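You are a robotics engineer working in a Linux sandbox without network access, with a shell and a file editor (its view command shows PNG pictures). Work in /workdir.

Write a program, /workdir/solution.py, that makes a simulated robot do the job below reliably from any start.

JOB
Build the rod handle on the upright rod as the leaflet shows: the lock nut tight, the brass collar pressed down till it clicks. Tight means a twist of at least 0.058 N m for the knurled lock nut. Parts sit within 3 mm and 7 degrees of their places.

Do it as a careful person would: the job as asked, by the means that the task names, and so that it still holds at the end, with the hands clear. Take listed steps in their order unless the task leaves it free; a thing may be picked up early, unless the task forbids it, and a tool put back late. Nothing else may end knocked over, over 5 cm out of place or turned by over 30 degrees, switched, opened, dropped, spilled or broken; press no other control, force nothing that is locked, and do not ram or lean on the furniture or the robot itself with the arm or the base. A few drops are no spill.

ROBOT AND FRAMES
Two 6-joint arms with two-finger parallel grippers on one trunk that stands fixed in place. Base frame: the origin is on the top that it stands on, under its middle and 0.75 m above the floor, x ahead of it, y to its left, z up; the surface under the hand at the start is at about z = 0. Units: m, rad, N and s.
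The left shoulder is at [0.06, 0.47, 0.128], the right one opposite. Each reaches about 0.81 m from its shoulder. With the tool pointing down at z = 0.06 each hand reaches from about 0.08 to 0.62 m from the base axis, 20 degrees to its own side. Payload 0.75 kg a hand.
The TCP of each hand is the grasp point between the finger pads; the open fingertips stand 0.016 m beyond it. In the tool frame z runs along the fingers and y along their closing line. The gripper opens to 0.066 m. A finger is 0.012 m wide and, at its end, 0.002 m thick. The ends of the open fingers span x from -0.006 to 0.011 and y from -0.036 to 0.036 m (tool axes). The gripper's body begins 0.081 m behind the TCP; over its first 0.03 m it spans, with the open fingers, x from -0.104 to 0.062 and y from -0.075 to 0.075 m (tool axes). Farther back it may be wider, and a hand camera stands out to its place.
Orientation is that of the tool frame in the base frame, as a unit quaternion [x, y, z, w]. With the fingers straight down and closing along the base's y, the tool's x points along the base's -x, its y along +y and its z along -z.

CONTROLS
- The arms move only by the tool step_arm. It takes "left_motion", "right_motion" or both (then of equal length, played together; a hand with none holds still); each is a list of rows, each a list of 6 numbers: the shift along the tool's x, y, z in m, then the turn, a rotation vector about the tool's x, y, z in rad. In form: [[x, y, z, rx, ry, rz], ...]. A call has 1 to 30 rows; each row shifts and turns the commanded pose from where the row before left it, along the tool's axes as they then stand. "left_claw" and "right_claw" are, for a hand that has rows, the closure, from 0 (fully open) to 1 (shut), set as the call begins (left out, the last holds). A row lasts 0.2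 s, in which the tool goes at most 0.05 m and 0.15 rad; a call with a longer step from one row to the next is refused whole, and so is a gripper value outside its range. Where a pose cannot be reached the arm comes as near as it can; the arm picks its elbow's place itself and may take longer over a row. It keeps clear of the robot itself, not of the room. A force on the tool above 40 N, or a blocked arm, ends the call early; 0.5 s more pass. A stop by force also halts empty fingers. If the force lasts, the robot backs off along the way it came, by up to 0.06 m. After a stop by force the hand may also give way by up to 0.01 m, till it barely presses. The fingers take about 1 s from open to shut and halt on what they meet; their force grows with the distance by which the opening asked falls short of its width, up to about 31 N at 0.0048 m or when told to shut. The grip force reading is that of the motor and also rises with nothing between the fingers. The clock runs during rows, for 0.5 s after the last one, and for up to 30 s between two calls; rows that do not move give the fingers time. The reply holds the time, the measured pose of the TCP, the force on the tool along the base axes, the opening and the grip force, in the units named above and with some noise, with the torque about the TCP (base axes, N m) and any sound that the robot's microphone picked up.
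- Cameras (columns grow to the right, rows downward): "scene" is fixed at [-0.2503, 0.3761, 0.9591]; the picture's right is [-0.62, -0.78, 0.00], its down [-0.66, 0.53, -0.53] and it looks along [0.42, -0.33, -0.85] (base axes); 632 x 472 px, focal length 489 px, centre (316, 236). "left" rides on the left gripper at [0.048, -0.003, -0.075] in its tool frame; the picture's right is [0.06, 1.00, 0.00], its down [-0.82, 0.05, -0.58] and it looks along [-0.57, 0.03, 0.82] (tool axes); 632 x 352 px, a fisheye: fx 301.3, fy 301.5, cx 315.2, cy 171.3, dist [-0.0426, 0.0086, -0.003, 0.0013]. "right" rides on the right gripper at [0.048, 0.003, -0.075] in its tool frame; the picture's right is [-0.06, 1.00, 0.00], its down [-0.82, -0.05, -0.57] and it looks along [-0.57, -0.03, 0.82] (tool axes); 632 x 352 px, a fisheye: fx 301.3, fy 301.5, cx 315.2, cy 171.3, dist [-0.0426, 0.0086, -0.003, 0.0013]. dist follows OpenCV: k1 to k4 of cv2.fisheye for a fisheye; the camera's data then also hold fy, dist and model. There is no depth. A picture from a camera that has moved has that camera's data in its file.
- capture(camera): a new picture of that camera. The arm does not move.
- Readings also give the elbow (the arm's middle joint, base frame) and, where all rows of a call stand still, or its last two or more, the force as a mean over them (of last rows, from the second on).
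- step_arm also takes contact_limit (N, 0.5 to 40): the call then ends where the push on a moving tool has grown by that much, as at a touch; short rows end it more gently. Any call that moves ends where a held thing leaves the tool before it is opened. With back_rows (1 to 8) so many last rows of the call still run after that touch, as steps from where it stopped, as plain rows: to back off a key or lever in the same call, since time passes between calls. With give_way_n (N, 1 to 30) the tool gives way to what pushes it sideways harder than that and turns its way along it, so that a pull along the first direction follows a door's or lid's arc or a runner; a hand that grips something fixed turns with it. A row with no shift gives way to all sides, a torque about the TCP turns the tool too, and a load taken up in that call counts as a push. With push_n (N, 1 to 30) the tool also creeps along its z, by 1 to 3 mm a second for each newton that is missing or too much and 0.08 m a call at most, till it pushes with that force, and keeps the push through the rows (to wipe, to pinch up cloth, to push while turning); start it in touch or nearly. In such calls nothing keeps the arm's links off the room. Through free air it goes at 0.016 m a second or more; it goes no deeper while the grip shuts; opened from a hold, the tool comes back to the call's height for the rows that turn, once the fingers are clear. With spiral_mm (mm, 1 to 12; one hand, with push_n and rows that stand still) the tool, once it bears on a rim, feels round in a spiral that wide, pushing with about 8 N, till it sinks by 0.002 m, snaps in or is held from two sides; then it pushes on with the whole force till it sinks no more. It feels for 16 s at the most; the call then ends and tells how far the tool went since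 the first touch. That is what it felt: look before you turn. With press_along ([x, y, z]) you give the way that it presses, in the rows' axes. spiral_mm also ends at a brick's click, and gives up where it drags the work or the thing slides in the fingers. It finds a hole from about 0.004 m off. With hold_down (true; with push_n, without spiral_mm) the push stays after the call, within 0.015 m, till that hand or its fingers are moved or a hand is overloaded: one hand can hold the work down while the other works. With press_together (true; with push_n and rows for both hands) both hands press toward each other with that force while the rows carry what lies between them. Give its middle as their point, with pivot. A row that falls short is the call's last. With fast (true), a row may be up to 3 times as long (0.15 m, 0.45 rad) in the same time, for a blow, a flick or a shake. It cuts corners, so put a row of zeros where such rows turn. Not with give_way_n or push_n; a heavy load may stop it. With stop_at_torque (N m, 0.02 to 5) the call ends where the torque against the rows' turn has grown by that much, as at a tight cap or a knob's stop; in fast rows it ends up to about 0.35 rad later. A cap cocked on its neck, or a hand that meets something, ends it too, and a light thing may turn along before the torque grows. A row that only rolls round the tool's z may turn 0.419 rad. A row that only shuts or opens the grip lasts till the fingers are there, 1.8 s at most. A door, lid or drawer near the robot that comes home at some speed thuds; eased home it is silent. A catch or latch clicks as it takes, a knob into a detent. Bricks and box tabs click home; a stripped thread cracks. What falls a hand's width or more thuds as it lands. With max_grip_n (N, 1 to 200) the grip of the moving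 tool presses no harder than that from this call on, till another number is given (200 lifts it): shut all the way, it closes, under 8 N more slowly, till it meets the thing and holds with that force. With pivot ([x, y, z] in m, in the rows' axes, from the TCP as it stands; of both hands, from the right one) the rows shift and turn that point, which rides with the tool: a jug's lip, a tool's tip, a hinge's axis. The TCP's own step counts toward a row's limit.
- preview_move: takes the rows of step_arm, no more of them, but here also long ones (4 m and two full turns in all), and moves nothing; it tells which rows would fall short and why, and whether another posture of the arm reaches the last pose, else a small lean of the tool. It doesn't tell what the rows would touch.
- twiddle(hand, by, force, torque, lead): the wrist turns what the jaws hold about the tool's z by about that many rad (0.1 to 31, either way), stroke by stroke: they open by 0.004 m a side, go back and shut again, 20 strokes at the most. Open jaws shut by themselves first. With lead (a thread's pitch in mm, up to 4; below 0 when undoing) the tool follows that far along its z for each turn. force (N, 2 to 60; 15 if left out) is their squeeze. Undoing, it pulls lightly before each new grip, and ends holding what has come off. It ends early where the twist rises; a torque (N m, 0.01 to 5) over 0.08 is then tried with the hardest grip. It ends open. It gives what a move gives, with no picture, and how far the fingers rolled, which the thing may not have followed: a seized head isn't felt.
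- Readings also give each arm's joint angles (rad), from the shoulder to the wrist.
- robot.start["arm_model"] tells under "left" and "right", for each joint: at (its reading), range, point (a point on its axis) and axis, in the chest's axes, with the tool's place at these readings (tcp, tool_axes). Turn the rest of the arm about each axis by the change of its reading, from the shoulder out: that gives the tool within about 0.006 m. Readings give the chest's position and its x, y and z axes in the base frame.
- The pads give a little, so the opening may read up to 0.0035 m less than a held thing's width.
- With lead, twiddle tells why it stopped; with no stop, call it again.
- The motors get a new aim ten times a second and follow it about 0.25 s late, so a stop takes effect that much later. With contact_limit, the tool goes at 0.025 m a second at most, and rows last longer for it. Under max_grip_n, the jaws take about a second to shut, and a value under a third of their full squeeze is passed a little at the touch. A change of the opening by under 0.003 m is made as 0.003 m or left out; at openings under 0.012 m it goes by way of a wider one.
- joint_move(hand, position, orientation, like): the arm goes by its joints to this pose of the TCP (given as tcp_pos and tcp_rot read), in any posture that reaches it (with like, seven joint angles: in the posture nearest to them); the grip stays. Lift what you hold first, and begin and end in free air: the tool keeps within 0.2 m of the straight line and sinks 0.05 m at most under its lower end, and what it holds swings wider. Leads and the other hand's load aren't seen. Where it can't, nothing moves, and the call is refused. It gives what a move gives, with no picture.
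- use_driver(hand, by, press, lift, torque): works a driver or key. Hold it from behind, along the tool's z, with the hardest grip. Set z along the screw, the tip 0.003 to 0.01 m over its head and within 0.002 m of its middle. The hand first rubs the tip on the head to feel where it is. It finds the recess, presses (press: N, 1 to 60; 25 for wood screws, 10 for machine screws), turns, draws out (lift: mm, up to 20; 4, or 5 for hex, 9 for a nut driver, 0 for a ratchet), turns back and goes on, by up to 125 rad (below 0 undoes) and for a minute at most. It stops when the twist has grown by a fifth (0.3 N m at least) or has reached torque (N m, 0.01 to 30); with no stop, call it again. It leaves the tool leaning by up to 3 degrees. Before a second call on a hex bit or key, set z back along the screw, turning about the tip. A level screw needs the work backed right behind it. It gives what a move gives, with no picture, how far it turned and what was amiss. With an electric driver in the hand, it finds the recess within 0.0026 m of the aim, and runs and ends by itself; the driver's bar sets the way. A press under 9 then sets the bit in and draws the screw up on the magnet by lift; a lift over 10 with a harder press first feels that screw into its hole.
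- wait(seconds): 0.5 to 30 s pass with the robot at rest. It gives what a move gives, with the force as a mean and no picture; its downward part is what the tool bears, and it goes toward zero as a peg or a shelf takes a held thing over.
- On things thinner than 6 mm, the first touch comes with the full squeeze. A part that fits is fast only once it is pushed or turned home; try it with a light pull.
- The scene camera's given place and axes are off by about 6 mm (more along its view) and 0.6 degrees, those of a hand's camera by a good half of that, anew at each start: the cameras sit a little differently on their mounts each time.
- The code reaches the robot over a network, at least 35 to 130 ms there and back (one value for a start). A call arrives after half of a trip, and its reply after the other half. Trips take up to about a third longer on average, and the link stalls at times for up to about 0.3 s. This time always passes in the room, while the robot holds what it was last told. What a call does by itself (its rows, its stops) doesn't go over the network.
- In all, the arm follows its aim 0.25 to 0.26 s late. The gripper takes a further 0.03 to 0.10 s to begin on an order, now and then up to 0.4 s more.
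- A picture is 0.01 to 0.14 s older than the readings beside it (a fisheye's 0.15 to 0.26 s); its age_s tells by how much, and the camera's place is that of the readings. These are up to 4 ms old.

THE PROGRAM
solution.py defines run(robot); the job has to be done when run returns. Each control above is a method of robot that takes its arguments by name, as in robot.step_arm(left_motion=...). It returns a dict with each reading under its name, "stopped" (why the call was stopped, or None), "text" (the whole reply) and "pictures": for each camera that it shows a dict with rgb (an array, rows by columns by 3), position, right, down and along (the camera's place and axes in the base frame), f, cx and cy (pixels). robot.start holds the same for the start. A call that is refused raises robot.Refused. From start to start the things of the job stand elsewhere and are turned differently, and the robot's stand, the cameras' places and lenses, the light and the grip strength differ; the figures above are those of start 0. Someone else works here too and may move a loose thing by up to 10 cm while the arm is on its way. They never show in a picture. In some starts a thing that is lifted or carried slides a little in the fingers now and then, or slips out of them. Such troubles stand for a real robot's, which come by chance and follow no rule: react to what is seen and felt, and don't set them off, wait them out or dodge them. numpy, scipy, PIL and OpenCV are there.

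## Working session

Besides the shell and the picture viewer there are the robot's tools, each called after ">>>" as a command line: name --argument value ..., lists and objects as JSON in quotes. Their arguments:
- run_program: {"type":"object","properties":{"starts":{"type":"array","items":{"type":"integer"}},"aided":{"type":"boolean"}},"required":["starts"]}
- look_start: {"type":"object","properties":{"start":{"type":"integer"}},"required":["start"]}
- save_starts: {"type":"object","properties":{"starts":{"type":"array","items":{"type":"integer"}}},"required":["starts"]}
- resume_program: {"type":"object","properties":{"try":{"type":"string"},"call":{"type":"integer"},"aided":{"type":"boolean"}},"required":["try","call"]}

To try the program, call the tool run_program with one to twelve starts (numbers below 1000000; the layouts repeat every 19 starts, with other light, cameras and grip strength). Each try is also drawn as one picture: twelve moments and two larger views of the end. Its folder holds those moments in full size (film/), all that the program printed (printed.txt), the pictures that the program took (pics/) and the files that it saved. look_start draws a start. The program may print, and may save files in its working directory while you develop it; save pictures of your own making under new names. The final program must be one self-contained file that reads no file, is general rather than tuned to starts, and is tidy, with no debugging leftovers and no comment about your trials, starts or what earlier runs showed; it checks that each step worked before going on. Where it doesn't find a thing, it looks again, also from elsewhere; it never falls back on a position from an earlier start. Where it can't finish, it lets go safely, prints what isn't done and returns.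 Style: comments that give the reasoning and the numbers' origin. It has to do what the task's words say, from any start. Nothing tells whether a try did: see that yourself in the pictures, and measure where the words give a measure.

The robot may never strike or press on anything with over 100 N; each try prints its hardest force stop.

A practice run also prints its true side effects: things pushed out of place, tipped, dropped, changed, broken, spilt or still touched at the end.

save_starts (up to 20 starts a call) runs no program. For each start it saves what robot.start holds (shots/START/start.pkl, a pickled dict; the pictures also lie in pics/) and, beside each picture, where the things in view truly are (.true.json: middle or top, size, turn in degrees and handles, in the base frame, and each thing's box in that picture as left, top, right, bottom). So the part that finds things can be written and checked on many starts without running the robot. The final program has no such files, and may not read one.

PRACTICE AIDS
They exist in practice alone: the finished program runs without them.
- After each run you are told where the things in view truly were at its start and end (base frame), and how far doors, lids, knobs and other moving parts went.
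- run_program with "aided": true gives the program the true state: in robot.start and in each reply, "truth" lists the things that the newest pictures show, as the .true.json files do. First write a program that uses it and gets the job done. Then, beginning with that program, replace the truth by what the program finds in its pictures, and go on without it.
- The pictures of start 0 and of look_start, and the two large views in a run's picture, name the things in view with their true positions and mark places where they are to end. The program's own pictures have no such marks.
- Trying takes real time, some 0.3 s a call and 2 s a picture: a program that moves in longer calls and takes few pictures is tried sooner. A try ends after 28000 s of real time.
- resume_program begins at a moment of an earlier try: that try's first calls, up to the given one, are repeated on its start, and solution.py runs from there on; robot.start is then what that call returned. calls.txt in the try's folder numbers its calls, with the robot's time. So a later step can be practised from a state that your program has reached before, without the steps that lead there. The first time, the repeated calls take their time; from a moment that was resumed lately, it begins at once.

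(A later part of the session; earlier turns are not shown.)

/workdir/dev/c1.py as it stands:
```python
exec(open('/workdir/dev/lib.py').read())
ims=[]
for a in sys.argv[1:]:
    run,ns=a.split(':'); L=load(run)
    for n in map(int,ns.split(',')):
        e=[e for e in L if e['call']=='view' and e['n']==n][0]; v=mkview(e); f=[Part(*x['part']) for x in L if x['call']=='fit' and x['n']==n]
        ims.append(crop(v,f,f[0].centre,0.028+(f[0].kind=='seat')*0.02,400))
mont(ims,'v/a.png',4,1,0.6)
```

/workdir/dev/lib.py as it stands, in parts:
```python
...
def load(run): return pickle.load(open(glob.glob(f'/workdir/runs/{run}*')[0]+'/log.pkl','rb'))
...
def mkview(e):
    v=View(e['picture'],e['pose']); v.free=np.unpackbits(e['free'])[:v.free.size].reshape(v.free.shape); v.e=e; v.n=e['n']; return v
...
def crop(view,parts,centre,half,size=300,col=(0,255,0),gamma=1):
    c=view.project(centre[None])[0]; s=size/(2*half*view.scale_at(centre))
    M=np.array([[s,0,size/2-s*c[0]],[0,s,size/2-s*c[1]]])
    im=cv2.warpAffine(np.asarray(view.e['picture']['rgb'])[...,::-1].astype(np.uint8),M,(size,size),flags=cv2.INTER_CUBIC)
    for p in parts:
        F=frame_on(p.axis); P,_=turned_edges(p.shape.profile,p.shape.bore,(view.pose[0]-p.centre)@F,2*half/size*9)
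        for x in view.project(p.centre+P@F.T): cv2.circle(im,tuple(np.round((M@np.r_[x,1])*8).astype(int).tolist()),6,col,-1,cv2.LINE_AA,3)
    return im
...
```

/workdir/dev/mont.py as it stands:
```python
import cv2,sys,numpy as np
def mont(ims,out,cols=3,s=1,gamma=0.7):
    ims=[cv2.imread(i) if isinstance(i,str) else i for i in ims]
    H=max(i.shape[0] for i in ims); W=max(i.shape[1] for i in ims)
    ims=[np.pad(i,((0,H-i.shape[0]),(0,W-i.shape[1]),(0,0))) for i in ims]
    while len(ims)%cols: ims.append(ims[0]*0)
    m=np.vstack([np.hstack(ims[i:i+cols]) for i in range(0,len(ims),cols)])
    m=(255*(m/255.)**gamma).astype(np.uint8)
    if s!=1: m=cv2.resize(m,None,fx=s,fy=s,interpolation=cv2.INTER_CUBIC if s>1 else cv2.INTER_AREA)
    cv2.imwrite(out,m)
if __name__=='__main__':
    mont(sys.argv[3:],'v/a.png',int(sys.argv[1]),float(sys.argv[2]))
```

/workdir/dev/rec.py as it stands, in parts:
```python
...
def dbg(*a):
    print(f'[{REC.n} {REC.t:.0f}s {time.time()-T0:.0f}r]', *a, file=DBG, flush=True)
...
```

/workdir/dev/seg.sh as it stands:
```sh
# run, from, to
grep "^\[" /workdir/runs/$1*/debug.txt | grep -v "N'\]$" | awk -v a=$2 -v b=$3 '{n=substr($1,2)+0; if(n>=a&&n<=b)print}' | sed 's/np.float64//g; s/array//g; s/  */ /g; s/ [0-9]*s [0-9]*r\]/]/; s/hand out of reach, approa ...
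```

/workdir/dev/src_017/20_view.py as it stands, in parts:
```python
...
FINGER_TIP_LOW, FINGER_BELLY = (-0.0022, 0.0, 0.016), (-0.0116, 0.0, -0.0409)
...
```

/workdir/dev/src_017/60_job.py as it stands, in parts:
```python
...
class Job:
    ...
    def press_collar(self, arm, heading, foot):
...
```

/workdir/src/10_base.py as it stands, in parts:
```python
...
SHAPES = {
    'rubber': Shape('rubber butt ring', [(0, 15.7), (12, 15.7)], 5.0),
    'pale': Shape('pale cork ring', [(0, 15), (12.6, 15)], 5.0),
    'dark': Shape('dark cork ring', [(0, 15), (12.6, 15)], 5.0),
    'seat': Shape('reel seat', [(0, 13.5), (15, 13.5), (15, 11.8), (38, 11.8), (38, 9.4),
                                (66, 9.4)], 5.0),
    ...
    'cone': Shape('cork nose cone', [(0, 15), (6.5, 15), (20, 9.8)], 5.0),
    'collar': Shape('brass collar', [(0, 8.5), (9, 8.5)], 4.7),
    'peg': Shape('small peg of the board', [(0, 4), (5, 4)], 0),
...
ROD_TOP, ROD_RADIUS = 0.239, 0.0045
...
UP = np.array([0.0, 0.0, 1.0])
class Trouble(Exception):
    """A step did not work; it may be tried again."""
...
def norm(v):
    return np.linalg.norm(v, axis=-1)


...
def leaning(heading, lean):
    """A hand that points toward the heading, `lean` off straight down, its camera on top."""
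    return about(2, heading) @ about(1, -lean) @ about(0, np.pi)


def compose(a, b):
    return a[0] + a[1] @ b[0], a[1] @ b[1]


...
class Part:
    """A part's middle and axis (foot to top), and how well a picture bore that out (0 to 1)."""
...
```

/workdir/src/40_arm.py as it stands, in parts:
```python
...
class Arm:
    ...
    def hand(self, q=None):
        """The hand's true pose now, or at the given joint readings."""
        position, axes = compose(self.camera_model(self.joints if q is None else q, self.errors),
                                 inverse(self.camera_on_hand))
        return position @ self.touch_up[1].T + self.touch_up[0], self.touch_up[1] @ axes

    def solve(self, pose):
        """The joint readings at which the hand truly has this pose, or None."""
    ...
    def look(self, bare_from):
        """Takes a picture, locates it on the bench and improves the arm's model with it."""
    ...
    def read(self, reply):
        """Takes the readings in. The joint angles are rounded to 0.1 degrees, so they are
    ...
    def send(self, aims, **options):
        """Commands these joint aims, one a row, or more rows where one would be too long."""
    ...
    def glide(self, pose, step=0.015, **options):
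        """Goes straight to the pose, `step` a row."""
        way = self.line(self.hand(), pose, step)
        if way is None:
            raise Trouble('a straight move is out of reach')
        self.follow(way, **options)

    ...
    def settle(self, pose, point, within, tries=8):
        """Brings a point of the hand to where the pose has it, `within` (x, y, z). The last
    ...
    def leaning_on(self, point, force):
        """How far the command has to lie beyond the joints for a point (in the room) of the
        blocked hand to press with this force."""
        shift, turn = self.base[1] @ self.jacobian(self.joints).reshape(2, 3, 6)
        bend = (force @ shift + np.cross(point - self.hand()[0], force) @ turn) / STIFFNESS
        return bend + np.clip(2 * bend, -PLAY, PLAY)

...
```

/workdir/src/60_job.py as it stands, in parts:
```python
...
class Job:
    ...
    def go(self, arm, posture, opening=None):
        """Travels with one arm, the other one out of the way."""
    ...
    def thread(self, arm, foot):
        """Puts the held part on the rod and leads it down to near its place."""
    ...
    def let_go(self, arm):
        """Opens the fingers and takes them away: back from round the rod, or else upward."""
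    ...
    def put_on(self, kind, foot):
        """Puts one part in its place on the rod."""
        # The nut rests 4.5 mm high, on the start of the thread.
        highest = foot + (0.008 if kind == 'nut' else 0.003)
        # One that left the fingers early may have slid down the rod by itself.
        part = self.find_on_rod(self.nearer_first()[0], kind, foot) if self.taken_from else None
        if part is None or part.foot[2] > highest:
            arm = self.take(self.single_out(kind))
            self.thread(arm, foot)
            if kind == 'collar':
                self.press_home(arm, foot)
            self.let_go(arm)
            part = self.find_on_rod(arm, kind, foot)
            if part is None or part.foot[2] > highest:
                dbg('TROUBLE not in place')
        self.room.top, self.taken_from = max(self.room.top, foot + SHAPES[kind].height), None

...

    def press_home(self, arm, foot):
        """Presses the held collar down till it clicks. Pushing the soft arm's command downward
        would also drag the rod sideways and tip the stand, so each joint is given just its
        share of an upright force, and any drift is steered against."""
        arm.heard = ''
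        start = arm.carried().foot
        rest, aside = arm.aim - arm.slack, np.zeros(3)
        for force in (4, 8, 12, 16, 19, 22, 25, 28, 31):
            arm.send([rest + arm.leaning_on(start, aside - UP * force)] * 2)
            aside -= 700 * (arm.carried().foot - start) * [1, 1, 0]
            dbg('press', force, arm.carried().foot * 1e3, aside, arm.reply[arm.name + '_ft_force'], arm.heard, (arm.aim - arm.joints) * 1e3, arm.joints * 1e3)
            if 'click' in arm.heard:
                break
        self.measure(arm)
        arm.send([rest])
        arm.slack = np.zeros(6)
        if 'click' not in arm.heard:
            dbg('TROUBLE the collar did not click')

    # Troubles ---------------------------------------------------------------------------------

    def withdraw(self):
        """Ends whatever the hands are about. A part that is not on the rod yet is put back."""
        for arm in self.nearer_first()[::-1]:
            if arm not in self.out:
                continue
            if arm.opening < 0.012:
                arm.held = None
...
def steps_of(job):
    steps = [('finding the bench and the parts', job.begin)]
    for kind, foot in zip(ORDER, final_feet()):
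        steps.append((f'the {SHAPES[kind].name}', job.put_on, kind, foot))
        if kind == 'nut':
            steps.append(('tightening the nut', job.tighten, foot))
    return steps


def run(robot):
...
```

```bash
cd /workdir && sh dev/seg.sh 019_start19 60 127 150 | grep -v "press\|plan"; sh dev/seg.sh 019_start23 76 93 150 | grep -v "press\|plan\|look"
```

```text
[61] look right matches 78 corr [ 0.3 -0.1 -0. ] [-0.01 -0.02 -0.02]
[64] look right matches 18 corr [ 0. 0. -0.1] [-0. -0. 0.]
[64] stock [('collar', 1.38)] 13
[64] SINGLED collar [-148.4 -201.2 3.5] tilt 0.0 score 1.38 err [-0.4 0.8 -1.5] true tilt 0 yaw 33.0
[67] look right matches 39 corr [ 0.1 -0.4 0.7] [-0.02 -0.22 -0.03]
[69] settle OFF 1.0 [-0.6 -0.6 -2.5]
[71] look right matches 15 corr [ 0.4 -0.4 0.3] [-0.01 -0.09 -0.04]
[77] settle 3.0 [ 0.3 0.9 -0.1]
[81] look right matches 29 corr [ 0.2 -0.9 0.6] [-0.05 -0.21 -0.07]
[81] measure moved 5.9 lean 40 op 15.8 collar [-147.2 -202.3 40.6] tilt 5.0 score 0.48 err [ 2.8 -1.3 -5.4] true tilt 1 yaw 30.0
[85] look right matches 216 corr [-0.3 -0.4 0.2] [ 0.04 -0.08 -0.03]
[85] measure moved 0.1 lean 40 op 15.8 collar [ 12.4 -36.5 267.1] tilt 1.0 score 0.46 err [-0.6 1.5 -6.9] true tilt 5 yaw -173.0
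[88] look right matches 203 corr [-0.3 -0.2 0.1] [-0.01 -0.12 0.03]
[88] measure moved 0.0 lean 40 op 15.8 collar [ 9.4 -23.2 254.6] tilt 0.3 score 0.46 err [-0.6 1.8 -7.4] true tilt 5 yaw -173.0
[89] foot [ 0.2 0.1 245.1] [-3.8, -11.0, -5.0]
[90] foot [ 0.4 0.4 240.9] [1.7, 1.2, 5.3]
[90] settle 0.3 [ 0.4 0.4 -1.1]
[91] foot [ 0. 0.7 235.6] [5.7, 13.5, 5.4]
[92] foot [ 0.5 0.3 232.8] [6.7, 13.9, 4.8]
[93] foot [ 0.2 0.3 230.7] [7.3, 13.4, 4.4]
[94] foot [ 0.1 0.2 231.6] [-5.3, -9.6, -3.6]
[95] foot [ -0.1 1.1 230.3] [-4.6, -10.8, -5.0]
[96] foot [ -1.4 1.5 227.4] [1.9, 4.3, 4.2]
[98] look right matches 129 corr [ 0. -0.2 -0.1] [-0. -0.01 -0. ]
[98] measure moved 2.8 lean 29 op 15.6 collar [ -2.5 2. 228.6] tilt 17.9 score 0.51 err [-2.5 2. -8.4] true tilt 5 yaw -174.0
[100] foot [ -1.5 2.5 256.4] [0.2, 0.8, -7.1]
[102] look right matches 136 corr [-0.1 -0.2 -0.3] [-0.04 0.02 -0.01]
[102] measure moved 0.2 lean 29 op 15.6 collar [ -0.1 2. 261.3] tilt 17.1 score 0.50 err [-2.1 2. -8.7] true tilt 5 yaw -174.0
[103] foot [ 0.3 1.1 248.9] [5.9, 14.0, 6.1]
[104] foot [ 0.1 -1.2 244.2] [-0.7, 0.7, 2.8]
[105] foot [ -0.1 -0.7 242.7] [-0.2, 2.5, 6.3]
[106] foot [ -0.2 0.9 241.1] [0.8, 2.9, 6.0]
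[107] foot [ 0.4 0.6 240.9] [-1.2, 1.2, 1.7]
[107] settle 2.2 [ 0.4 0.6 -1.1]
[108] foot [ -0.5 0. 237.5] [3.3, 14.4, 6.2]
[109] foot [ -0.2 -0.5 234.4] [5.0, 14.7, 5.8]
[110] foot [ -0.2 -0.4 232.2] [6.3, 14.9, 5.3]
[111] foot [ -1.1 -0.6 230.6] [-0.6, 1.9, 4.3]
[112] foot [ -1.2 0.7 229.1] [-0.9, 1.4, 7.7]
[114] look right matches 189 corr [ 0.1 -0.2 0.1] [-0.04 -0.06 0.03]
[114] measure moved 0.3 lean 29 op 15.6 collar [ -0.8 0.7 233.3] tilt 0.4 score 0.48 err [ 1.2 0.7 -8.7] true tilt 21 yaw -174.0
[125] look right matches 179 corr [0.2 0. 0. ] [ 0.01 -0.01 -0.01]
[125] measure moved 3.5 lean 30 op 14.9 collar [ 5.2 -1.6 203.7] tilt 5.1 score 0.45 err [ 5.2 -0.6 -25.3] true tilt 1 yaw -178.0
[126] TROUBLE the collar did not click
[77] measure moved 1.1 lean 52 op 15.6 collar [-34.1 114.5 53.6] tilt 7.2 score 0.65 err [-0.1 -0.5 -1.4] true tilt 1 yaw 71.0
[80] measure moved 0.2 lean 52 op 15.6 collar [ 10.2 36.6 260.9] tilt 0.5 score 0.62 err [ 0.2 0.6 -1.1] true tilt 6 yaw 103.0
[83] measure moved 0.4 lean 52 op 15.6 collar [ 5.4 25.2 257.7] tilt 0.3 score 0.69 err [ 0.4 0.2 -0.3] true tilt 7 yaw 104.0
[84] foot [ -2.5 -0.3 243.9] [-5.8, 16.3, -5.2]
[85] foot [ -2.2 -0.8 241.1] [1.7, -3.4, 6.6]
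[86] foot [ -0.3 -0.3 240.5] [-0.7, 1.2, 3.3]
[86] settle 2.2 [-0.3 -0.3 -1.5]
[87] foot [ 1.5 0.7 236.7] [0.0, -2.2, 5.4]
[88] foot [ 0.7 -0.1 235.1] [5.0, -2.8, 11.7]
[89] foot [ 0.6 -0.2 235. ] [5.1, -2.9, 12.7]
[90] foot [ 0.2 0.4 229.4] [2.7, -1.8, 6.7]
[92] measure moved 0.1 lean 52 op 15.6 collar [ 0.1 0.3 232.8] tilt 0.5 score 0.66 err [ 0.1 0.3 -0.2] true tilt 4 yaw 104.0
```

```bash
cd /workdir && sed -i "s/0.028+(f\[0\].kind=='seat')\*0.02/0.028+(f[0].kind=='seat')*0.02-(f[0].kind=='collar')*0.014/" dev/c1.py && grep measure runs/019_start31/debug.txt | cut -c1-170; python3 dev/c1.py 019_start19:81,88,98,114 019_start23:77,83,92 019_start31:81
```

```text
[76 111s 207r]    measure moved 0.8 lean 52 op 16.3 collar [ -40.5 -261.4   58.6] tilt 7.0 score 0.63 err [-0.5 -0.4 -1.4] true tilt 1 yaw -112.0
[79 115s 215r]    measure moved 0.2 lean 52 op 16.3 collar [  9.7 -33.8 261.3] tilt 0.7 score 0.65 err [-0.3  0.2 -1.7] true tilt 6 yaw 168.0
[82 117s 219r]    measure moved 0.1 lean 52 op 16.3 collar [  6.5 -24.3 256.8] tilt 0.8 score 0.66 err [ 0.5 -0.3 -1.2] true tilt 7 yaw 168.0
[91 124s 235r]    measure moved 0.1 lean 52 op 16.3 collar [  0.    0.3 232.7] tilt 0.1 score 0.66 err [ 0.   0.3 -1.3] true tilt 6 yaw 168.0
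[102 134s 266r]    measure moved 6.4 lean 61 op 14.5 collar [ -2.5   5.1 211.4] tilt 12.2 score 0.45 err [ -2.5   5.1 -16.6] true tilt 0 yaw 177.0Traceback (most recent call last):
  File "/workdir/dev/c1.py", line 6, in <module>
    e=[e for e in L if e['call']=='view' and e['n']==n][0]; v=mkview(e); f=[Part(*x['part']) for x in L if x['call']=='fit' and x['n']==n]
      ~~~~~~~~~~~~~~~~~~~~~~~~~~~~~~~~~~~~~~~~~~~~~~~~~^^^
IndexError: list index out of range
```

View /workdir/v/a.png

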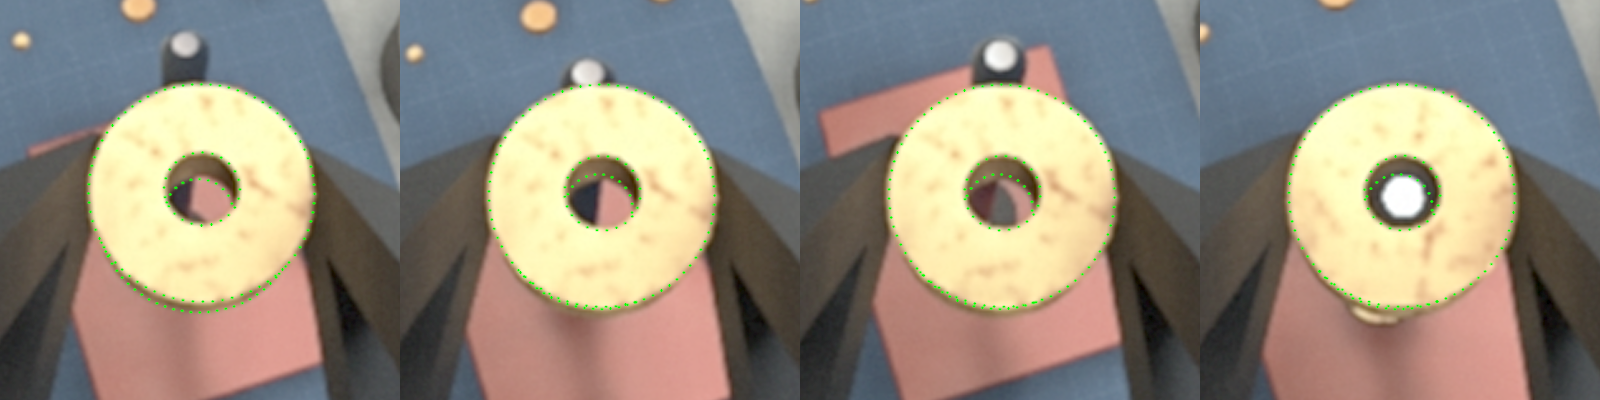

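```bash
cd /workdir && rm v/a.png; python3 dev/c1.py 019_start19:81,88,114 019_start23:77,83,92 019_start31:76,82
```

```text
(no output)
```

View /workdir/v/a.png

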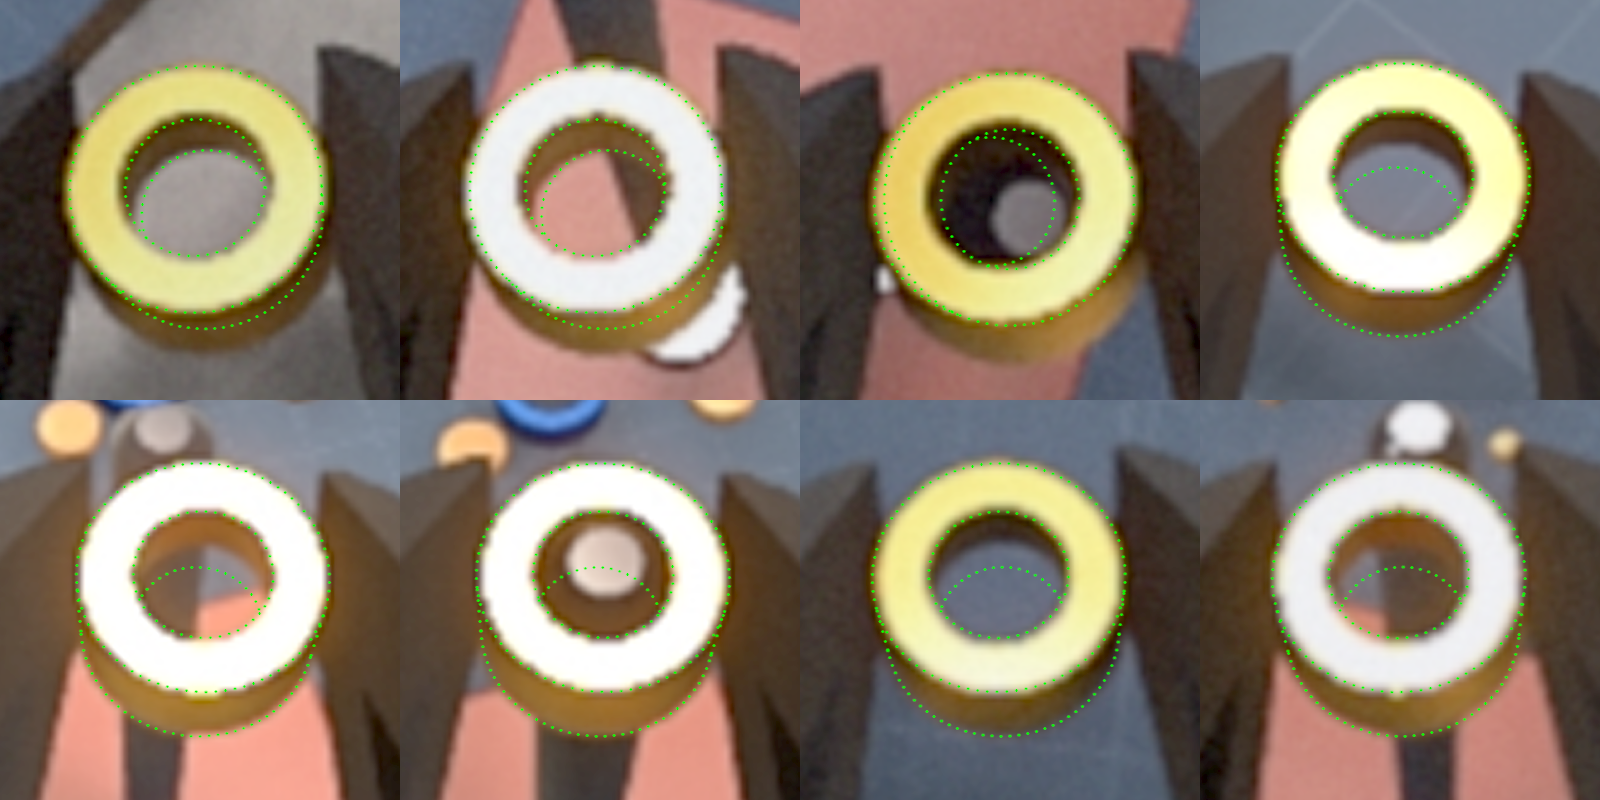

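```bash
cd /workdir && cat > dev/d4.py <<'EOF'
exec(open('/workdir/dev/lib.py').read())
ims=[]
for run,n,kind,z in (('019_start19',131,'collar',0.229),('019_start23',109,'collar',0.2275),('019_start31',108,'collar',0.2275),('019_start31',111,'collar',0.2275)):
    e=[e for e in load(run) if e['call']=='view' and e['n']==n][0]; v=mkview(e)
    ims.append(crop(v,[Part(kind,UP*z,UP)],UP*z,0.015,400))
L=load('017_start9')
for x in L:
    if x['call']=='fit' and x['part'][0]=='cone':
        v=mkview([e for e in L if e['call']=='view' and e['n']==x['n']][0]); p=Part(*x['part']); ims.append(crop(v,[p],p.centre,0.022,400))
mont(ims,'v/a.png',4,1,0.6)
EOF
rm v/a.png; python3 dev/d4.py
```

```text
(no output)
```

View /workdir/v/a.png

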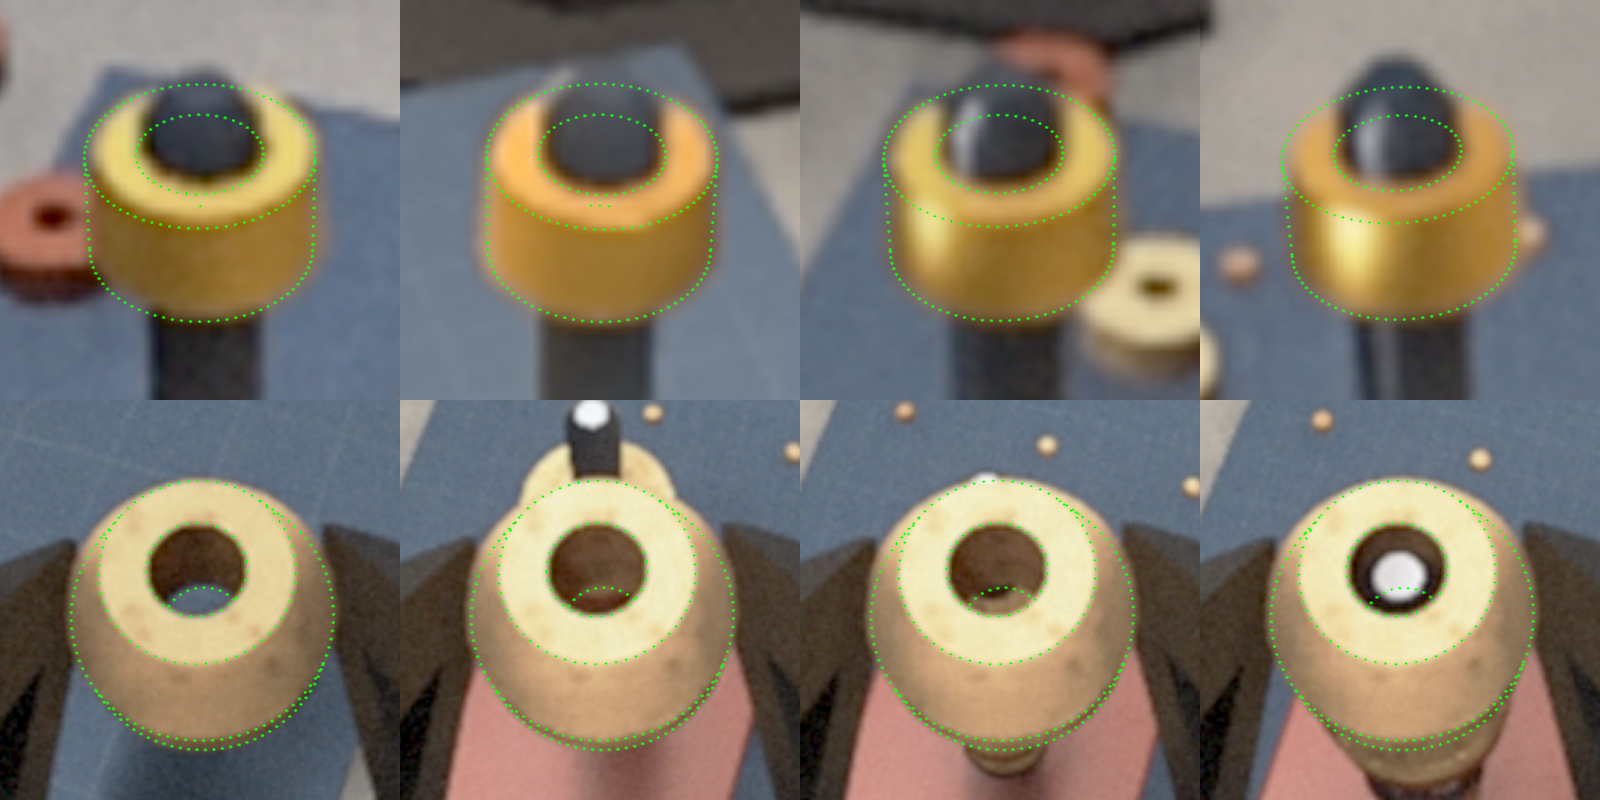

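```bash
cd /workdir && cat > dev/ed.py <<'EOF'
def sub(f, a, b, n=1):
    s = open(f).read(); assert s.count(a) >= 1, (f, a); open(f, 'w').write(s.replace(a, b) if n == 0 else s.replace(a, b, n))
def between(f, a, b, new):
    s = open(f).read(); i = s.index(a); j = s.index(b, i) if b else len(s); open(f, 'w').write(s[:i] + new + s[j:])
B, V, F, A, R, J, D = 'src/10_base.py src/20_view.py src/30_find.py src/40_arm.py src/50_room.py src/60_job.py dev/rec.py'.split()
EOF
python3 - <<'EOF'
exec(open('dev/ed.py').read())
sub(B, "[(0, 8.5), (9, 8.5)], 4.7)", "[(0, 9), (9, 8)], 4.8)")
sub(J, """            if kind == 'collar':
                self.press_home(arm, foot)
""", "")
sub(J, """        # The nut rests 4.5 mm high, on the start of the thread.
        highest = foot + (0.008 if kind == 'nut' else 0.003)
""", """        # Till they are driven home, the nut rests 4.5 mm and the collar 1.5 mm high.
        highest = foot + 0.003 + {'nut': 0.0045, 'collar': 0.0015}.get(kind, 0)
""")
between(J, "    def press_home(", "    # Troubles ---", '''    def press_collar(self, foot):
        """Presses the collar down till it clicks, with a fingertip on each side of the rod."""
        arm, = self.out
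        tip, top = np.array(FINGER_TIP_LOW), UP * (foot + SHAPES['collar'].height)
        axes = leaning(-arm.side * 1.92, np.radians(45))
        self.go(arm, arm.solve((top + UP * 0.035 - axes @ tip, axes)), 2 * ROD_RADIUS + 0.001)
        for above in (0.012, 0.004):
            arm.look(self.room.top)
            pose = (top + UP * above - axes @ tip, axes)
            arm.glide((pose[0] + UP * 0.002, axes), 0.004)
            if arm.settle(pose, tip, np.array([0.0005, 0.001, 0.0015])) > 0.003:
                raise Trouble('the fingertips did not get beside the rod')
        # Lowering the soft arm's command would also drag the rod sideways and tip the stand. So
        # each joint is given just its share of an upright force, and a drift is steered against.
        rest, aside, arm.heard = arm.aim - arm.slack, np.zeros(3), ''
        for force in range(4, 32, 3):
            arm.send([rest + arm.leaning_on(top, aside - UP * force)] * 2)
            miss = compose(arm.hand(), (tip, axes))[0] - top
            aside -= 700 * miss * [1, 1, 0]  # N for a metre
            dbg('press', force, miss * 1e3, aside, arm.reply[arm.name + '_ft_force'], arm.opening, arm.heard)
            if 'snap' in arm.heard or miss[2] < -0.004 or norm(miss[:2]) > 0.004:
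                break
        arm.send([rest])
        arm.slack = np.zeros(6)
        self.let_go(arm)
        if 'snap' not in arm.heard:
            raise Trouble('the collar did not click')

''')
sub(J, """    return steps

""", """    return steps + [('pressing the collar home', job.press_collar, foot)]

""")
EOF
sh dev/build.sh; echo "only(0,-2,-1)" >> solution.py; python3 - <<'EOF'
exec(open('/workdir/dev/lib.py').read())
for r in ('017_start9','017_start11','017_start19','017_start31','019_start23'):
    L=load(r); print(r,[max(e['r'].get(h+'_gripper_force',0) for e in L if 'r' in e) for h in ('left','right')])
EOF
```

```text
017_start9 [25.7, 25.8]
017_start11 [33.7, 34.1]
017_start19 [33.8, 0.2]
017_start31 [29.7, 29.6]
019_start23 [32.6, 0.2]
```

>>> run_program --starts '[19,42,50,43]' --aided true

```text
start 19: the program ran to its end; ended at 175 s after 123 calls; force stops 0; side effects: none; picture: runs/020_start19/film.png
truly, at the start (base frame, m): rubber butt ring middle [0.204, 0.209, 0.016], turned -93.0 degrees; pale cork ring middle [0.196, 0.264, 0.016], turned -17.0 degrees; pale cork ring middle [0.265, 0.243, 0.016], turned -12.0 degrees; dark cork ring middle [0.077, 0.219, 0.016], turned 7.0 degrees; pale cork ring middle [0.308, -0.031, 0.014], turned -124.0 degrees; dark cork ring middle [0.023, 0.284, 0.006], turned 138.0 degrees; reel seat middle [0.334, -0.203, 0.021], turned -90.0 degrees; sliding hood middle [0.116, -0.209, 0.017], turned 39.0 degrees; dark cork ring middle [0.281, 0.124, 0.016], turned 39.0 degrees; pale cork ring middle [0.019, 0.198, 0.006], turned -40.0 degrees; cork nose cone middle [0.311, -0.093, 0.016], turned 156.0 degrees; knurled lock nut middle [0.057, -0.151, 0.012], turned 176.0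 degrees; brass collar middle [0.035, -0.202, 0.005], turned 33.0 degrees; rod stand middle [0.183, 0.0, 0.125], turned -90.0 degrees; rod work board middle [0.183, 0.0, 0.008], turned -90.0 degrees; leaflet middle [0.461, -0.266, 0.133], turned -86.0 degrees
truly, at the end (base frame, m): rubber butt ring middle [0.204, 0.209, 0.016], turned -93.0 degrees; pale cork ring middle [0.196, 0.264, 0.016], turned -17.0 degrees; pale cork ring middle [0.265, 0.243, 0.016], turned -12.0 degrees; dark cork ring middle [0.077, 0.219, 0.016], turned 7.0 degrees; pale cork ring middle [0.308, -0.031, 0.014], turned -124.0 degrees; dark cork ring middle [0.023, 0.284, 0.006], turned 138.0 degrees; reel seat middle [0.334, -0.202, 0.021], turned -90.0 degrees; sliding hood middle [0.116, -0.209, 0.017], turned 39.0 degrees; dark cork ring middle [0.281, 0.124, 0.016], turned 39.0 degrees; pale cork ring middle [0.019, 0.198, 0.006], turned -40.0 degrees; cork nose cone middle [0.311, -0.093, 0.016], turned 156.0 degrees; knurled lock nut middle [0.057, -0.151, 0.012], turned 176.0 degrees; brass collar middle [0.183, 0.0, 0.228], turned -178.0 degrees; leaflet middle [0.461, -0.266, 0.133], turned -86.0 degrees; paint box middle [0.449, -0.69, 0.008], turned -175.0 degrees
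The handle is built.

start 42: the program ran to its end; ended at 198 s after 147 calls; force stops 0; side effects: none; picture: runs/020_start42/film.png
truly, at the start (base frame, m): rubber butt ring middle [0.098, 0.135, 0.016], turned -134.0 degrees; pale cork ring middle [0.076, 0.033, 0.016], turned -172.0 degrees; pale cork ring middle [0.223, 0.139, 0.016], turned 20.0 degrees; dark cork ring middle [0.163, 0.095, 0.016], turned -90.0 degrees; pale cork ring middle [0.308, 0.165, 0.014], turned -119.0 degrees; dark cork ring middle [0.02, 0.133, 0.006], turned 2.0 degrees; reel seat middle [0.289, -0.178, 0.043], turned 136.0 degrees; sliding hood middle [0.179, -0.367, 0.017], turned -34.0 degrees; dark cork ring middle [0.258, 0.063, 0.016], turned 6.0 degrees; pale cork ring middle [0.205, 0.029, 0.016], turned -171.0 degrees; cork nose cone middle [0.234, -0.206, 0.02], turned 8.0 degrees; knurled lock nut middle [0.14, -0.245, 0.016], turned -115.0 degrees; brass collar middle [0.148, 0.014, 0.015], turned 71.0 degrees; rod stand middle [0.183, -0.1, 0.125], turned -90.0 degrees; leaflet middle [0.43, -0.349, 0.133], turned -89.0 degrees; rod work board middle [0.183, -0.1, 0.008], turned -90.0 degrees
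truly, at the end (base frame, m): rubber butt ring middle [0.098, 0.135, 0.016], turned -134.0 degrees; pale cork ring middle [0.076, 0.033, 0.016], turned -172.0 degrees; pale cork ring middle [0.223, 0.139, 0.016], turned 19.0 degrees; dark cork ring middle [0.163, 0.095, 0.016], turned -90.0 degrees; pale cork ring middle [0.308, 0.165, 0.014], turned -119.0 degrees; dark cork ring middle [0.02, 0.133, 0.006], turned 2.0 degrees; reel seat middle [0.289, -0.178, 0.043], turned 136.0 degrees; sliding hood middle [0.179, -0.367, 0.017], turned -34.0 degrees; dark cork ring middle [0.258, 0.063, 0.016], turned 6.0 degrees; pale cork ring middle [0.205, 0.029, 0.016], turned -171.0 degrees; cork nose cone middle [0.234, -0.206, 0.02], turned 8.0 degrees; knurled lock nut middle [0.14, -0.245, 0.016], turned -115.0 degrees; brass collar middle [0.183, -0.1, 0.228], turned 144.0 degrees; leaflet middle [0.43, -0.349, 0.133], turned -89.0 degrees
The handle is built.

start 50: the program ran to its end; ended at 160 s after 119 calls; force stops 0; side effects: none; picture: runs/020_start50/film.png
truly, at the start (base frame, m): rubber butt ring middle [0.148, 0.217, 0.016], turned -75.0 degrees; pale cork ring middle [0.029, 0.103, 0.006], turned 129.0 degrees; pale cork ring middle [0.271, 0.182, 0.016], turned 84.0 degrees; dark cork ring middle [0.098, 0.332, 0.016], turned -33.0 degrees; pale cork ring middle [0.33, 0.359, 0.006], turned 158.0 degrees; dark cork ring middle [0.018, 0.324, 0.006], turned -150.0 degrees; reel seat middle [0.368, -0.016, 0.012], turned 69.0 degrees; sliding hood middle [0.018, -0.128, 0.007], turned 89.0 degrees; dark cork ring middle [0.31, 0.272, 0.013], turned -163.0 degrees; pale cork ring middle [0.141, 0.27, 0.016], turned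 -23.0 degrees; cork nose cone middle [0.311, 0.089, 0.017], turned -162.0 degrees; knurled lock nut middle [0.157, -0.113, 0.016], turned 17.0 degrees; brass collar middle [0.143, -0.211, 0.015], turned -112.0 degrees; paint box middle [0.449, -0.64, 0.008], turned -175.0 degrees; art brush middle [0.634, -0.638, 0.126], turned 140.0 degrees; art brush middle [0.644, -0.632, 0.126], turned 108.0 degrees
truly, at the end (base frame, m): rubber butt ring middle [0.148, 0.217, 0.016], turned -75.0 degrees; pale cork ring middle [0.029, 0.103, 0.006], turned 129.0 degrees; pale cork ring middle [0.271, 0.182, 0.016], turned 84.0 degrees; dark cork ring middle [0.098, 0.332, 0.016], turned -33.0 degrees; pale cork ring middle [0.33, 0.359, 0.006], turned 158.0 degrees; dark cork ring middle [0.018, 0.324, 0.006], turned -150.0 degrees; reel seat middle [0.368, -0.016, 0.012], turned 69.0 degrees; sliding hood middle [0.018, -0.128, 0.007], turned 89.0 degrees; dark cork ring middle [0.31, 0.272, 0.013], turned -163.0 degrees; pale cork ring middle [0.141, 0.27, 0.016], turned -23.0 degrees; cork nose cone middle [0.311, 0.089, 0.017], turned -162.0 degrees; knurled lock nut middle [0.157, -0.113, 0.016], turned 17.0 degrees; brass collar middle [0.183, 0.05, 0.228], turned 166.0 degrees; paint box middle [0.449, -0.64, 0.008], turned -175.0 degrees; leaflet middle [0.509, -0.197, 0.133], turned -93.0 degrees
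The handle is built.

start 43: the program ran to its end; ended at 169 s after 119 calls; force stops 0; side effects: none; picture: runs/020_start43/film.png
truly, at the start (base frame, m): rubber butt ring middle [0.189, 0.22, 0.016], turned -126.0 degrees; pale cork ring middle [0.119, 0.092, 0.016], turned -108.0 degrees; pale cork ring middle [0.342, 0.103, 0.006], turned -121.0 degrees; dark cork ring middle [0.086, 0.276, 0.006], turned -19.0 degrees; pale cork ring middle [0.31, 0.254, 0.006], turned -153.0 degrees; dark cork ring middle [0.034, 0.167, 0.006], turned -135.0 degrees; reel seat middle [0.297, -0.194, 0.043], turned 83.0 degrees; sliding hood middle [0.053, -0.235, 0.013], turned -54.0 degrees; dark cork ring middle [0.247, 0.078, 0.016], turned -12.0 degrees; pale cork ring middle [0.144, 0.15, 0.016], turned -17.0 degrees; cork nose cone middle [0.225, -0.151, 0.02], turned 162.0 degrees; knurled lock nut middle [0.168, -0.238, 0.016], turned 150.0 degrees; brass collar middle [0.1, -0.323, 0.015], turned -133.0 degrees; rod stand middle [0.183, -0.05, 0.125], turned -90.0 degrees; rod work board middle [0.183, -0.05, 0.008], turned -90.0 degrees; leaflet middle [0.511, -0.306, 0.133], turned -97.0 degrees
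truly, at the end (base frame, m): rubber butt ring middle [0.189, 0.22, 0.016], turned -126.0 degrees; pale cork ring middle [0.119, 0.092, 0.016], turned -108.0 degrees; pale cork ring middle [0.342, 0.103, 0.006], turned -121.0 degrees; dark cork ring middle [0.086, 0.276, 0.006], turned -19.0 degrees; pale cork ring middle [0.31, 0.254, 0.006], turned -153.0 degrees; dark cork ring middle [0.034, 0.167, 0.006], turned -135.0 degrees; reel seat middle [0.297, -0.194, 0.043], turned 83.0 degrees; sliding hood middle [0.053, -0.235, 0.013], turned -54.0 degrees; dark cork ring middle [0.247, 0.078, 0.016], turned -12.0 degrees; pale cork ring middle [0.144, 0.15, 0.016], turned -17.0 degrees; cork nose cone middle [0.225, -0.151, 0.02], turned 162.0 degrees; knurled lock nut middle [0.168, -0.238, 0.016], turned 150.0 degrees; brass collar middle [0.183, -0.05, 0.228], turned 135.0 degrees; leaflet middle [0.511, -0.306, 0.133], turned -97.0 degrees; paint box middle [0.449, -0.74, 0.008], turned -175.0 degrees
The handle is built.
```

```bash
cd /workdir; for s in 19 42 50 43; do echo == $s; grep "press\|Trouble:\|STACK\|measure\|>>\|MOVED" runs/020_start$s/debug.txt | sed 's/np.float64//g; s/array//g; s/  */ /g' | cut -c1-170; done
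```

```text
== 19
[79 122s 195r] measure moved 0.6 lean 46 op 15.6 collar [-147.9 -200.4 49.1] tilt 0.4 score 0.79 err [ 0.1 -0.4 1.1] true tilt 1 yaw 33.0
[83 131s 210r] measure moved 0.1 lean 46 op 15.6 collar [ 11.5 -36.4 267.9] tilt 1.1 score 0.85 err [-0.5 -0.4 -0.1] true tilt 1 yaw -174.0
[86 133s 214r] measure moved 0.0 lean 46 op 15.6 collar [ 6.7 -25. 258.8] tilt 0.8 score 0.84 err [-0.3 -0. -0.2] true tilt 1 yaw -175.0
[99 144s 238r] measure moved 0.9 lean 46 op 15.6 collar [ -0. 0.8 233.7] tilt 0.6 score 0.54 err [-0. 0.8 -0.3] true tilt 6 yaw -177.0
[104 151s 247r] STACK collar ((2.6), (0.72)) [('collar', ([ 0., 0., 229.]), 0, [0.224, 0.233])]
[112 159s 260r] press 4 [ 0.1973 -0.024 3.6259] [-0.1381 0.0168 0. ] [4.5, 5.4, 10.9] 0.0108 
[113 160s 263r] press 7 [ 0.1945 -0.1148 3.5239] [-0.2743 0.0972 0. ] [4.6, 6.9, 16.2] 0.0108 
[114 161s 265r] press 10 [ 0.1979 -0.1155 3.4413] [-0.4128 0.178 0. ] [1.1, 2.5, 14.1] 0.0108 
[115 162s 268r] press 13 [ 0.0832 -0.2016 3.4431] [-0.471 0.3191 0. ] [0.6, -0.8, 14.0] 0.0108 
[116 163s 270r] press 16 [ 0.0592 -0.2268 3.3487] [-0.5125 0.4779 0. ] [2.4, 2.8, 19.2] 0.0108 
[117 164s 272r] press 19 [ 0.0492 -0.3219 3.2414] [-0.547 0.7032 0. ] [-1.0, 1.2, 18.8] 0.0108 
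[118 165s 275r] >> step_arm ['heard: snap']
[118 165s 275r] press 22 [-0.0766 -0.7645 2.1161] [-0.4934 1.2384 0. ] [0.7, 0.9, 23.0] 0.0108 heard: snap
== 42
[78 126s 206r] measure moved 0.4 lean 45 op 15.8 collar [-34.1 113.7 53.8] tilt 0.7 score 0.84 err [-0.1 -0.3 -0.2] true tilt 0 yaw 72.0
[81 130s 214r] measure moved 0.0 lean 45 op 15.8 collar [ 11.3 37.9 264.5] tilt 0.4 score 0.79 err [ 0.3 -0.1 -0.5] true tilt 1 yaw 138.0
[84 133s 219r] measure moved 0.1 lean 45 op 15.8 collar [ 5.9 25.7 260.7] tilt 0.9 score 0.80 err [-0.1 0.7 -1.3] true tilt 2 yaw 138.0
[94 141s 239r] measure moved 0.5 lean 45 op 15.8 collar [ -0.6 -1.2 239.3] tilt 0.2 score 0.57 err [-0.6 -0.2 -0.7] true tilt 6 yaw 141.0
[98 144s 247r] measure moved 0.2 lean 45 op 15.8 collar [ 0.9 -0. 246.2] tilt 0.9 score 0.56 err [-0.1 -0. -0.8] true tilt 7 yaw 140.0
[109 153s 271r] measure moved 0.1 lean 46 op 15.8 collar [ -0.7 -0.2 239.6] tilt 0.4 score 0.61 err [-0.7 -0.2 -0.4] true tilt 5 yaw 141.0
[113 156s 277r] measure moved 0.2 lean 46 op 15.8 collar [ -2.2 1.5 253.6] tilt 0.7 score 0.56 err [-0.2 -0.5 -0.4] true tilt 5 yaw 140.0
[124 165s 303r] measure moved 0.5 lean 46 op 16.0 collar [ -0.6 -0.5 233.7] tilt 0.7 score 0.55 err [-0.6 -0.5 -1.3] true tilt 7 yaw 141.0
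[129 173s 314r] STACK collar ((2.4), (0.73)) [('collar', ([ 0., 0., 229.]), 0, [0.224, 0.233])]
[139 184s 332r] press 4 [0.4442 0.0304 3.1551] [-0.311 -0.0213 0. ] [4.1, -8.2, 13.7] 0.0104 
[140 185s 335r] press 7 [ 0.5453 -0.0848 2.6619] [-0.6927 0.0381 0. ] [2.8, -5.1, 14.5] 0.0104 
[141 186s 337r] press 10 [ 0.5453 -0.0848 2.6619] [-1.0744 0.0975 0. ] [-0.2, 1.9, 13.7] 0.0104 
[142 187s 340r] >> step_arm ['heard: snap']
[142 187s 340r] press 13 [0.7489 0.5538 1.8289] [-1.5987 -0.2902 0. ] [-0.8, 1.9, 14.1] 0.0104 heard: snap
== 50
[75 110s 180r] measure moved 0.3 lean 45 op 16.1 collar [ -39.5 -261.9 60. ] tilt 0.4 score 0.84 err [-0.5 0.1 -0. ] true tilt 0 yaw -112.0
[78 115s 187r] measure moved 0.1 lean 45 op 16.1 collar [ 7.5 -37. 260.3] tilt 0.4 score 0.81 err [ 0.5 -0. 0.3] true tilt 1 yaw 167.0
[81 117s 192r] measure moved 0.1 lean 45 op 16.1 collar [ 6.1 -23.6 257.1] tilt 0.5 score 0.80 err [ 0.1 -0.6 0.1] true tilt 0 yaw 166.0
[90 124s 205r] measure moved 0.1 lean 45 op 16.1 collar [ -0.2 -0.1 233.5] tilt 0.3 score 0.74 err [-0.2 -0.1 0.5] true tilt 1 yaw 166.0
[95 132s 216r] STACK collar ((2.6), (0.73)) [('collar', ([ 0., 0., 229.]), 0, [0.224, 0.233])]
[110 146s 235r] press 4 [ 0.5983 -1.0056 3.7212] [-0.4188 0.7039 0. ] [1.4, 5.6, 11.5] 0.0097 
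[111 147s 237r] press 7 [ 0.485 -1.207 3.5069] [-0.7583 1.5488 0. ] [-1.7, -3.0, 8.1] 0.0097 
[112 148s 240r] press 10 [ 0.5889 -1.2418 3.494 ] [-1.1706 2.4181 0. ] [2.1, 1.1, 16.9] 0.0097 
[113 149s 243r] press 13 [ 0.5957 -1.2305 3.2977] [-1.5876 3.2794 0. ] [5.7, 5.9, 21.0] 0.0097 
[114 150s 245r] >> step_arm ['heard: snap']
[114 150s 245r] press 16 [ 0.5876 -1.4242 2.3571] [-1.999 4.2764 0. ] [-1.7, -4.7, 15.0] 0.0097 heard: snap
== 43
[75 118s 192r] measure moved 0.5 lean 45 op 16.0 collar [ -80.8 -272.5 61.1] tilt 0.8 score 0.83 err [ 0.2 -0.5 1.1] true tilt 1 yaw -133.0
[78 122s 200r] measure moved 0.3 lean 45 op 16.0 collar [ 14.6 -35.8 260.3] tilt 0.2 score 0.80 err [-0.4 0.2 0.3] true tilt 0 yaw 134.0
[81 124s 205r] measure moved 0.2 lean 45 op 16.0 collar [ 8.4 -25.7 249.1] tilt 0.3 score 0.81 err [0.4 0.3 0.1] true tilt 0 yaw 134.0
[94 136s 227r] measure moved 0.2 lean 45 op 16.0 collar [ -0.1 0.2 230.6] tilt 0.2 score 0.76 err [-0.1 0.2 0.6] true tilt 0 yaw 135.0
[99 143s 236r] STACK collar ((2.1), (0.7)) [('collar', ([ 0., 0., 229.]), 0, [0.224, 0.233])]
[109 153s 250r] press 4 [ 0.7704 -1.0162 3.2929] [-0.5393 0.7113 0. ] [-1.4, 1.1, 7.9] 0.0105 
[110 154s 253r] press 7 [ 0.7817 -1.0102 3.09 ] [-1.0865 1.4185 0. ] [3.1, 0.9, 13.7] 0.0105 
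[111 155s 255r] press 10 [ 0.6902 -1.0311 2.9854] [-1.5697 2.1403 0. ] [1.5, -0.7, 14.3] 0.0105 
[112 156s 258r] press 13 [ 0.6668 -1.016 2.8846] [-2.0364 2.8514 0. ] [2.0, 0.9, 18.8] 0.0105 
[113 158s 261r] press 16 [ 0.568 -1.0164 2.7821] [-2.434 3.5629 0. ] [-1.6, -3.1, 16.3] 0.0105 
[114 158s 263r] >> step_arm ['heard: snap']
[114 158s 263r] press 19 [ 1.0576 -1.0847 1.8271] [-3.1743 4.3222 0. ] [-0.4, 2.4, 18.9] 0.0105 heard: snap
```

```bash
cd /workdir && sh dev/seg.sh 020_start42 85 124 150 | grep -v "press\|plan\|measure" | sed 's/foot//' | paste - - - | cut -c1-200;  sh dev/seg.sh 020_start19 87 99 150 | grep -v "press\|plan\|measure" | sed 's/foot//' | paste - - -; rm v/a.png; python3 dev/c1.py 020_start42:84,94,98,109,113,124 020_start19:86,99
```

```text
[85]  [ -2. -1.2 243.1] [-6.8, 18.7, -8.3]	[86]  [ -1.2 -0.8 241.1] [-0.8, 0.0, 3.2]	[87]  [ -0.1 -0. 239.5] [0.6, -3.4, 4.4]
[88]  [ -0.2 0.7 240.8] [-3.7, 6.6, -7.4]	[88] settle 2.0 [-0.2 0.7 -1.2]	[89]  [ -0.4 -0.5 235.8] [8.7, -18.0, 6.2]
[90]  [ -1. 0.1 235.3] [8.3, -16.7, 7.4]	[91]  [ -0.8 -0.2 234.9] [5.4, -4.9, 12.7]	[92]  [ -0.6 0. 234.5] [2.0, -0.9, 11.3]
[94] look left matches 161 corr [ 0.1 -0.3 0.3] [-0.05 0.05 -0.01]	[96]  [ 0.8 0.1 243.1] [-7.3, 16.8, -5.6]	[98] look left matches 155 corr [ 0.3 -0.1 0.3] [0. 0.04 0.01]
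[99]  [ 0.1 -0.1 236.7] [7.8, -19.0, 6.5]	[100]  [ -0.2 -0.4 239.4] [-0.6, -0.8, -7.7]	[101]  [ -0.2 -0.6 244.3] [-2.6, 3.4, -8.9]
[102] settle OFF 3.6 [ 1. -0.9 3.3]	[103]  [ -0.2 0.1 237.9] [9.7, -20.4, 5.3]	[104]  [ -0.7 -0.9 234.7] [9.8, -21.7, 6.5]
[105]  [ -0.8 -0.3 234.7] [9.1, -21.7, 6.3]	[106]  [ -0.4 -0.1 234.2] [-2.9, 8.3, -4.9]	[107]  [ -0.5 -0.1 234.9] [-4.8, 10.2, -5.7]
[109] look left matches 164 corr [ 0.2 -0.1 0.4] [-0.01 0.02 0.01]	[111]  [ -2.2 1.5 249.6] [4.4, -12.5, 6.6]	[113] look left matches 159 corr [ 0.2 -0.2 0.4] [-0.02 0.03 0. ]
[114]  [ 2.3 -1.8 240.8] [-6.1, 18.1, -7.9]	[115]  [ 0.7 -1.7 240.9] [-3.4, 9.5, -6.8]	[116]  [ 2.4 -1. 241. ] [-1.0, -1.2, -2.7]
[117] settle 3.9 [ 1.8 -1. -0.8]	[118]  [ 2.6 -2.5 238.6] [8.3, -15.9, 10.0]	[119]  [ 2.6 -2.6 238.6] [10.0, -20.0, 10.8]
[120]  [ 2.6 -2.5 238.6] [-3.5, 11.0, -1.1]	[121]  [ -0.3 -1.4 234.6] [-6.6, 13.9, -2.2]	[122]  [ -0.4 -0.4 229.6] [7.3, -20.8, 9.3]
[124] look left matches 158 corr [0.1 0.1 0.4] [0.01 0.04 0.02]		
[87]  [ -0.7 0.3 243.9] [-4.3, -11.9, -4.3]	[88]  [ -0.2 -0.1 239.9] [0.4, 1.7, 5.0]	[89]  [ -0. 0.7 243.7] [-7.1, -11.6, -5.8]
[89] settle 0.5 [-0. 0.7 1.7]	[90]  [ 0.2 0.5 240.6] [6.5, 11.1, 4.1]	[91]  [ 1. 0.1 237. ] [7.5, 13.1, 4.4]
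[92]  [ 0.1 0.2 235.1] [6.6, 12.5, 4.3]	[93]  [ 0.1 0.5 235. ] [2.6, 0.1, 9.0]	[94]  [ 0. 0.2 231.3] [2.6, 0.3, 5.5]
[95]  [ 0.2 0.1 230.2] [5.1, 0.2, 12.1]	[96]  [ 0.1 0.1 230.1] [3.8, 0.9, 12.4]	[97]  [ 0.1 0.4 229.9] [3.7, 1.8, 14.8]
[99] look right matches 156 corr [-0.1 -0.3 0. ] [ 0.01 -0.08 -0.02]		
```

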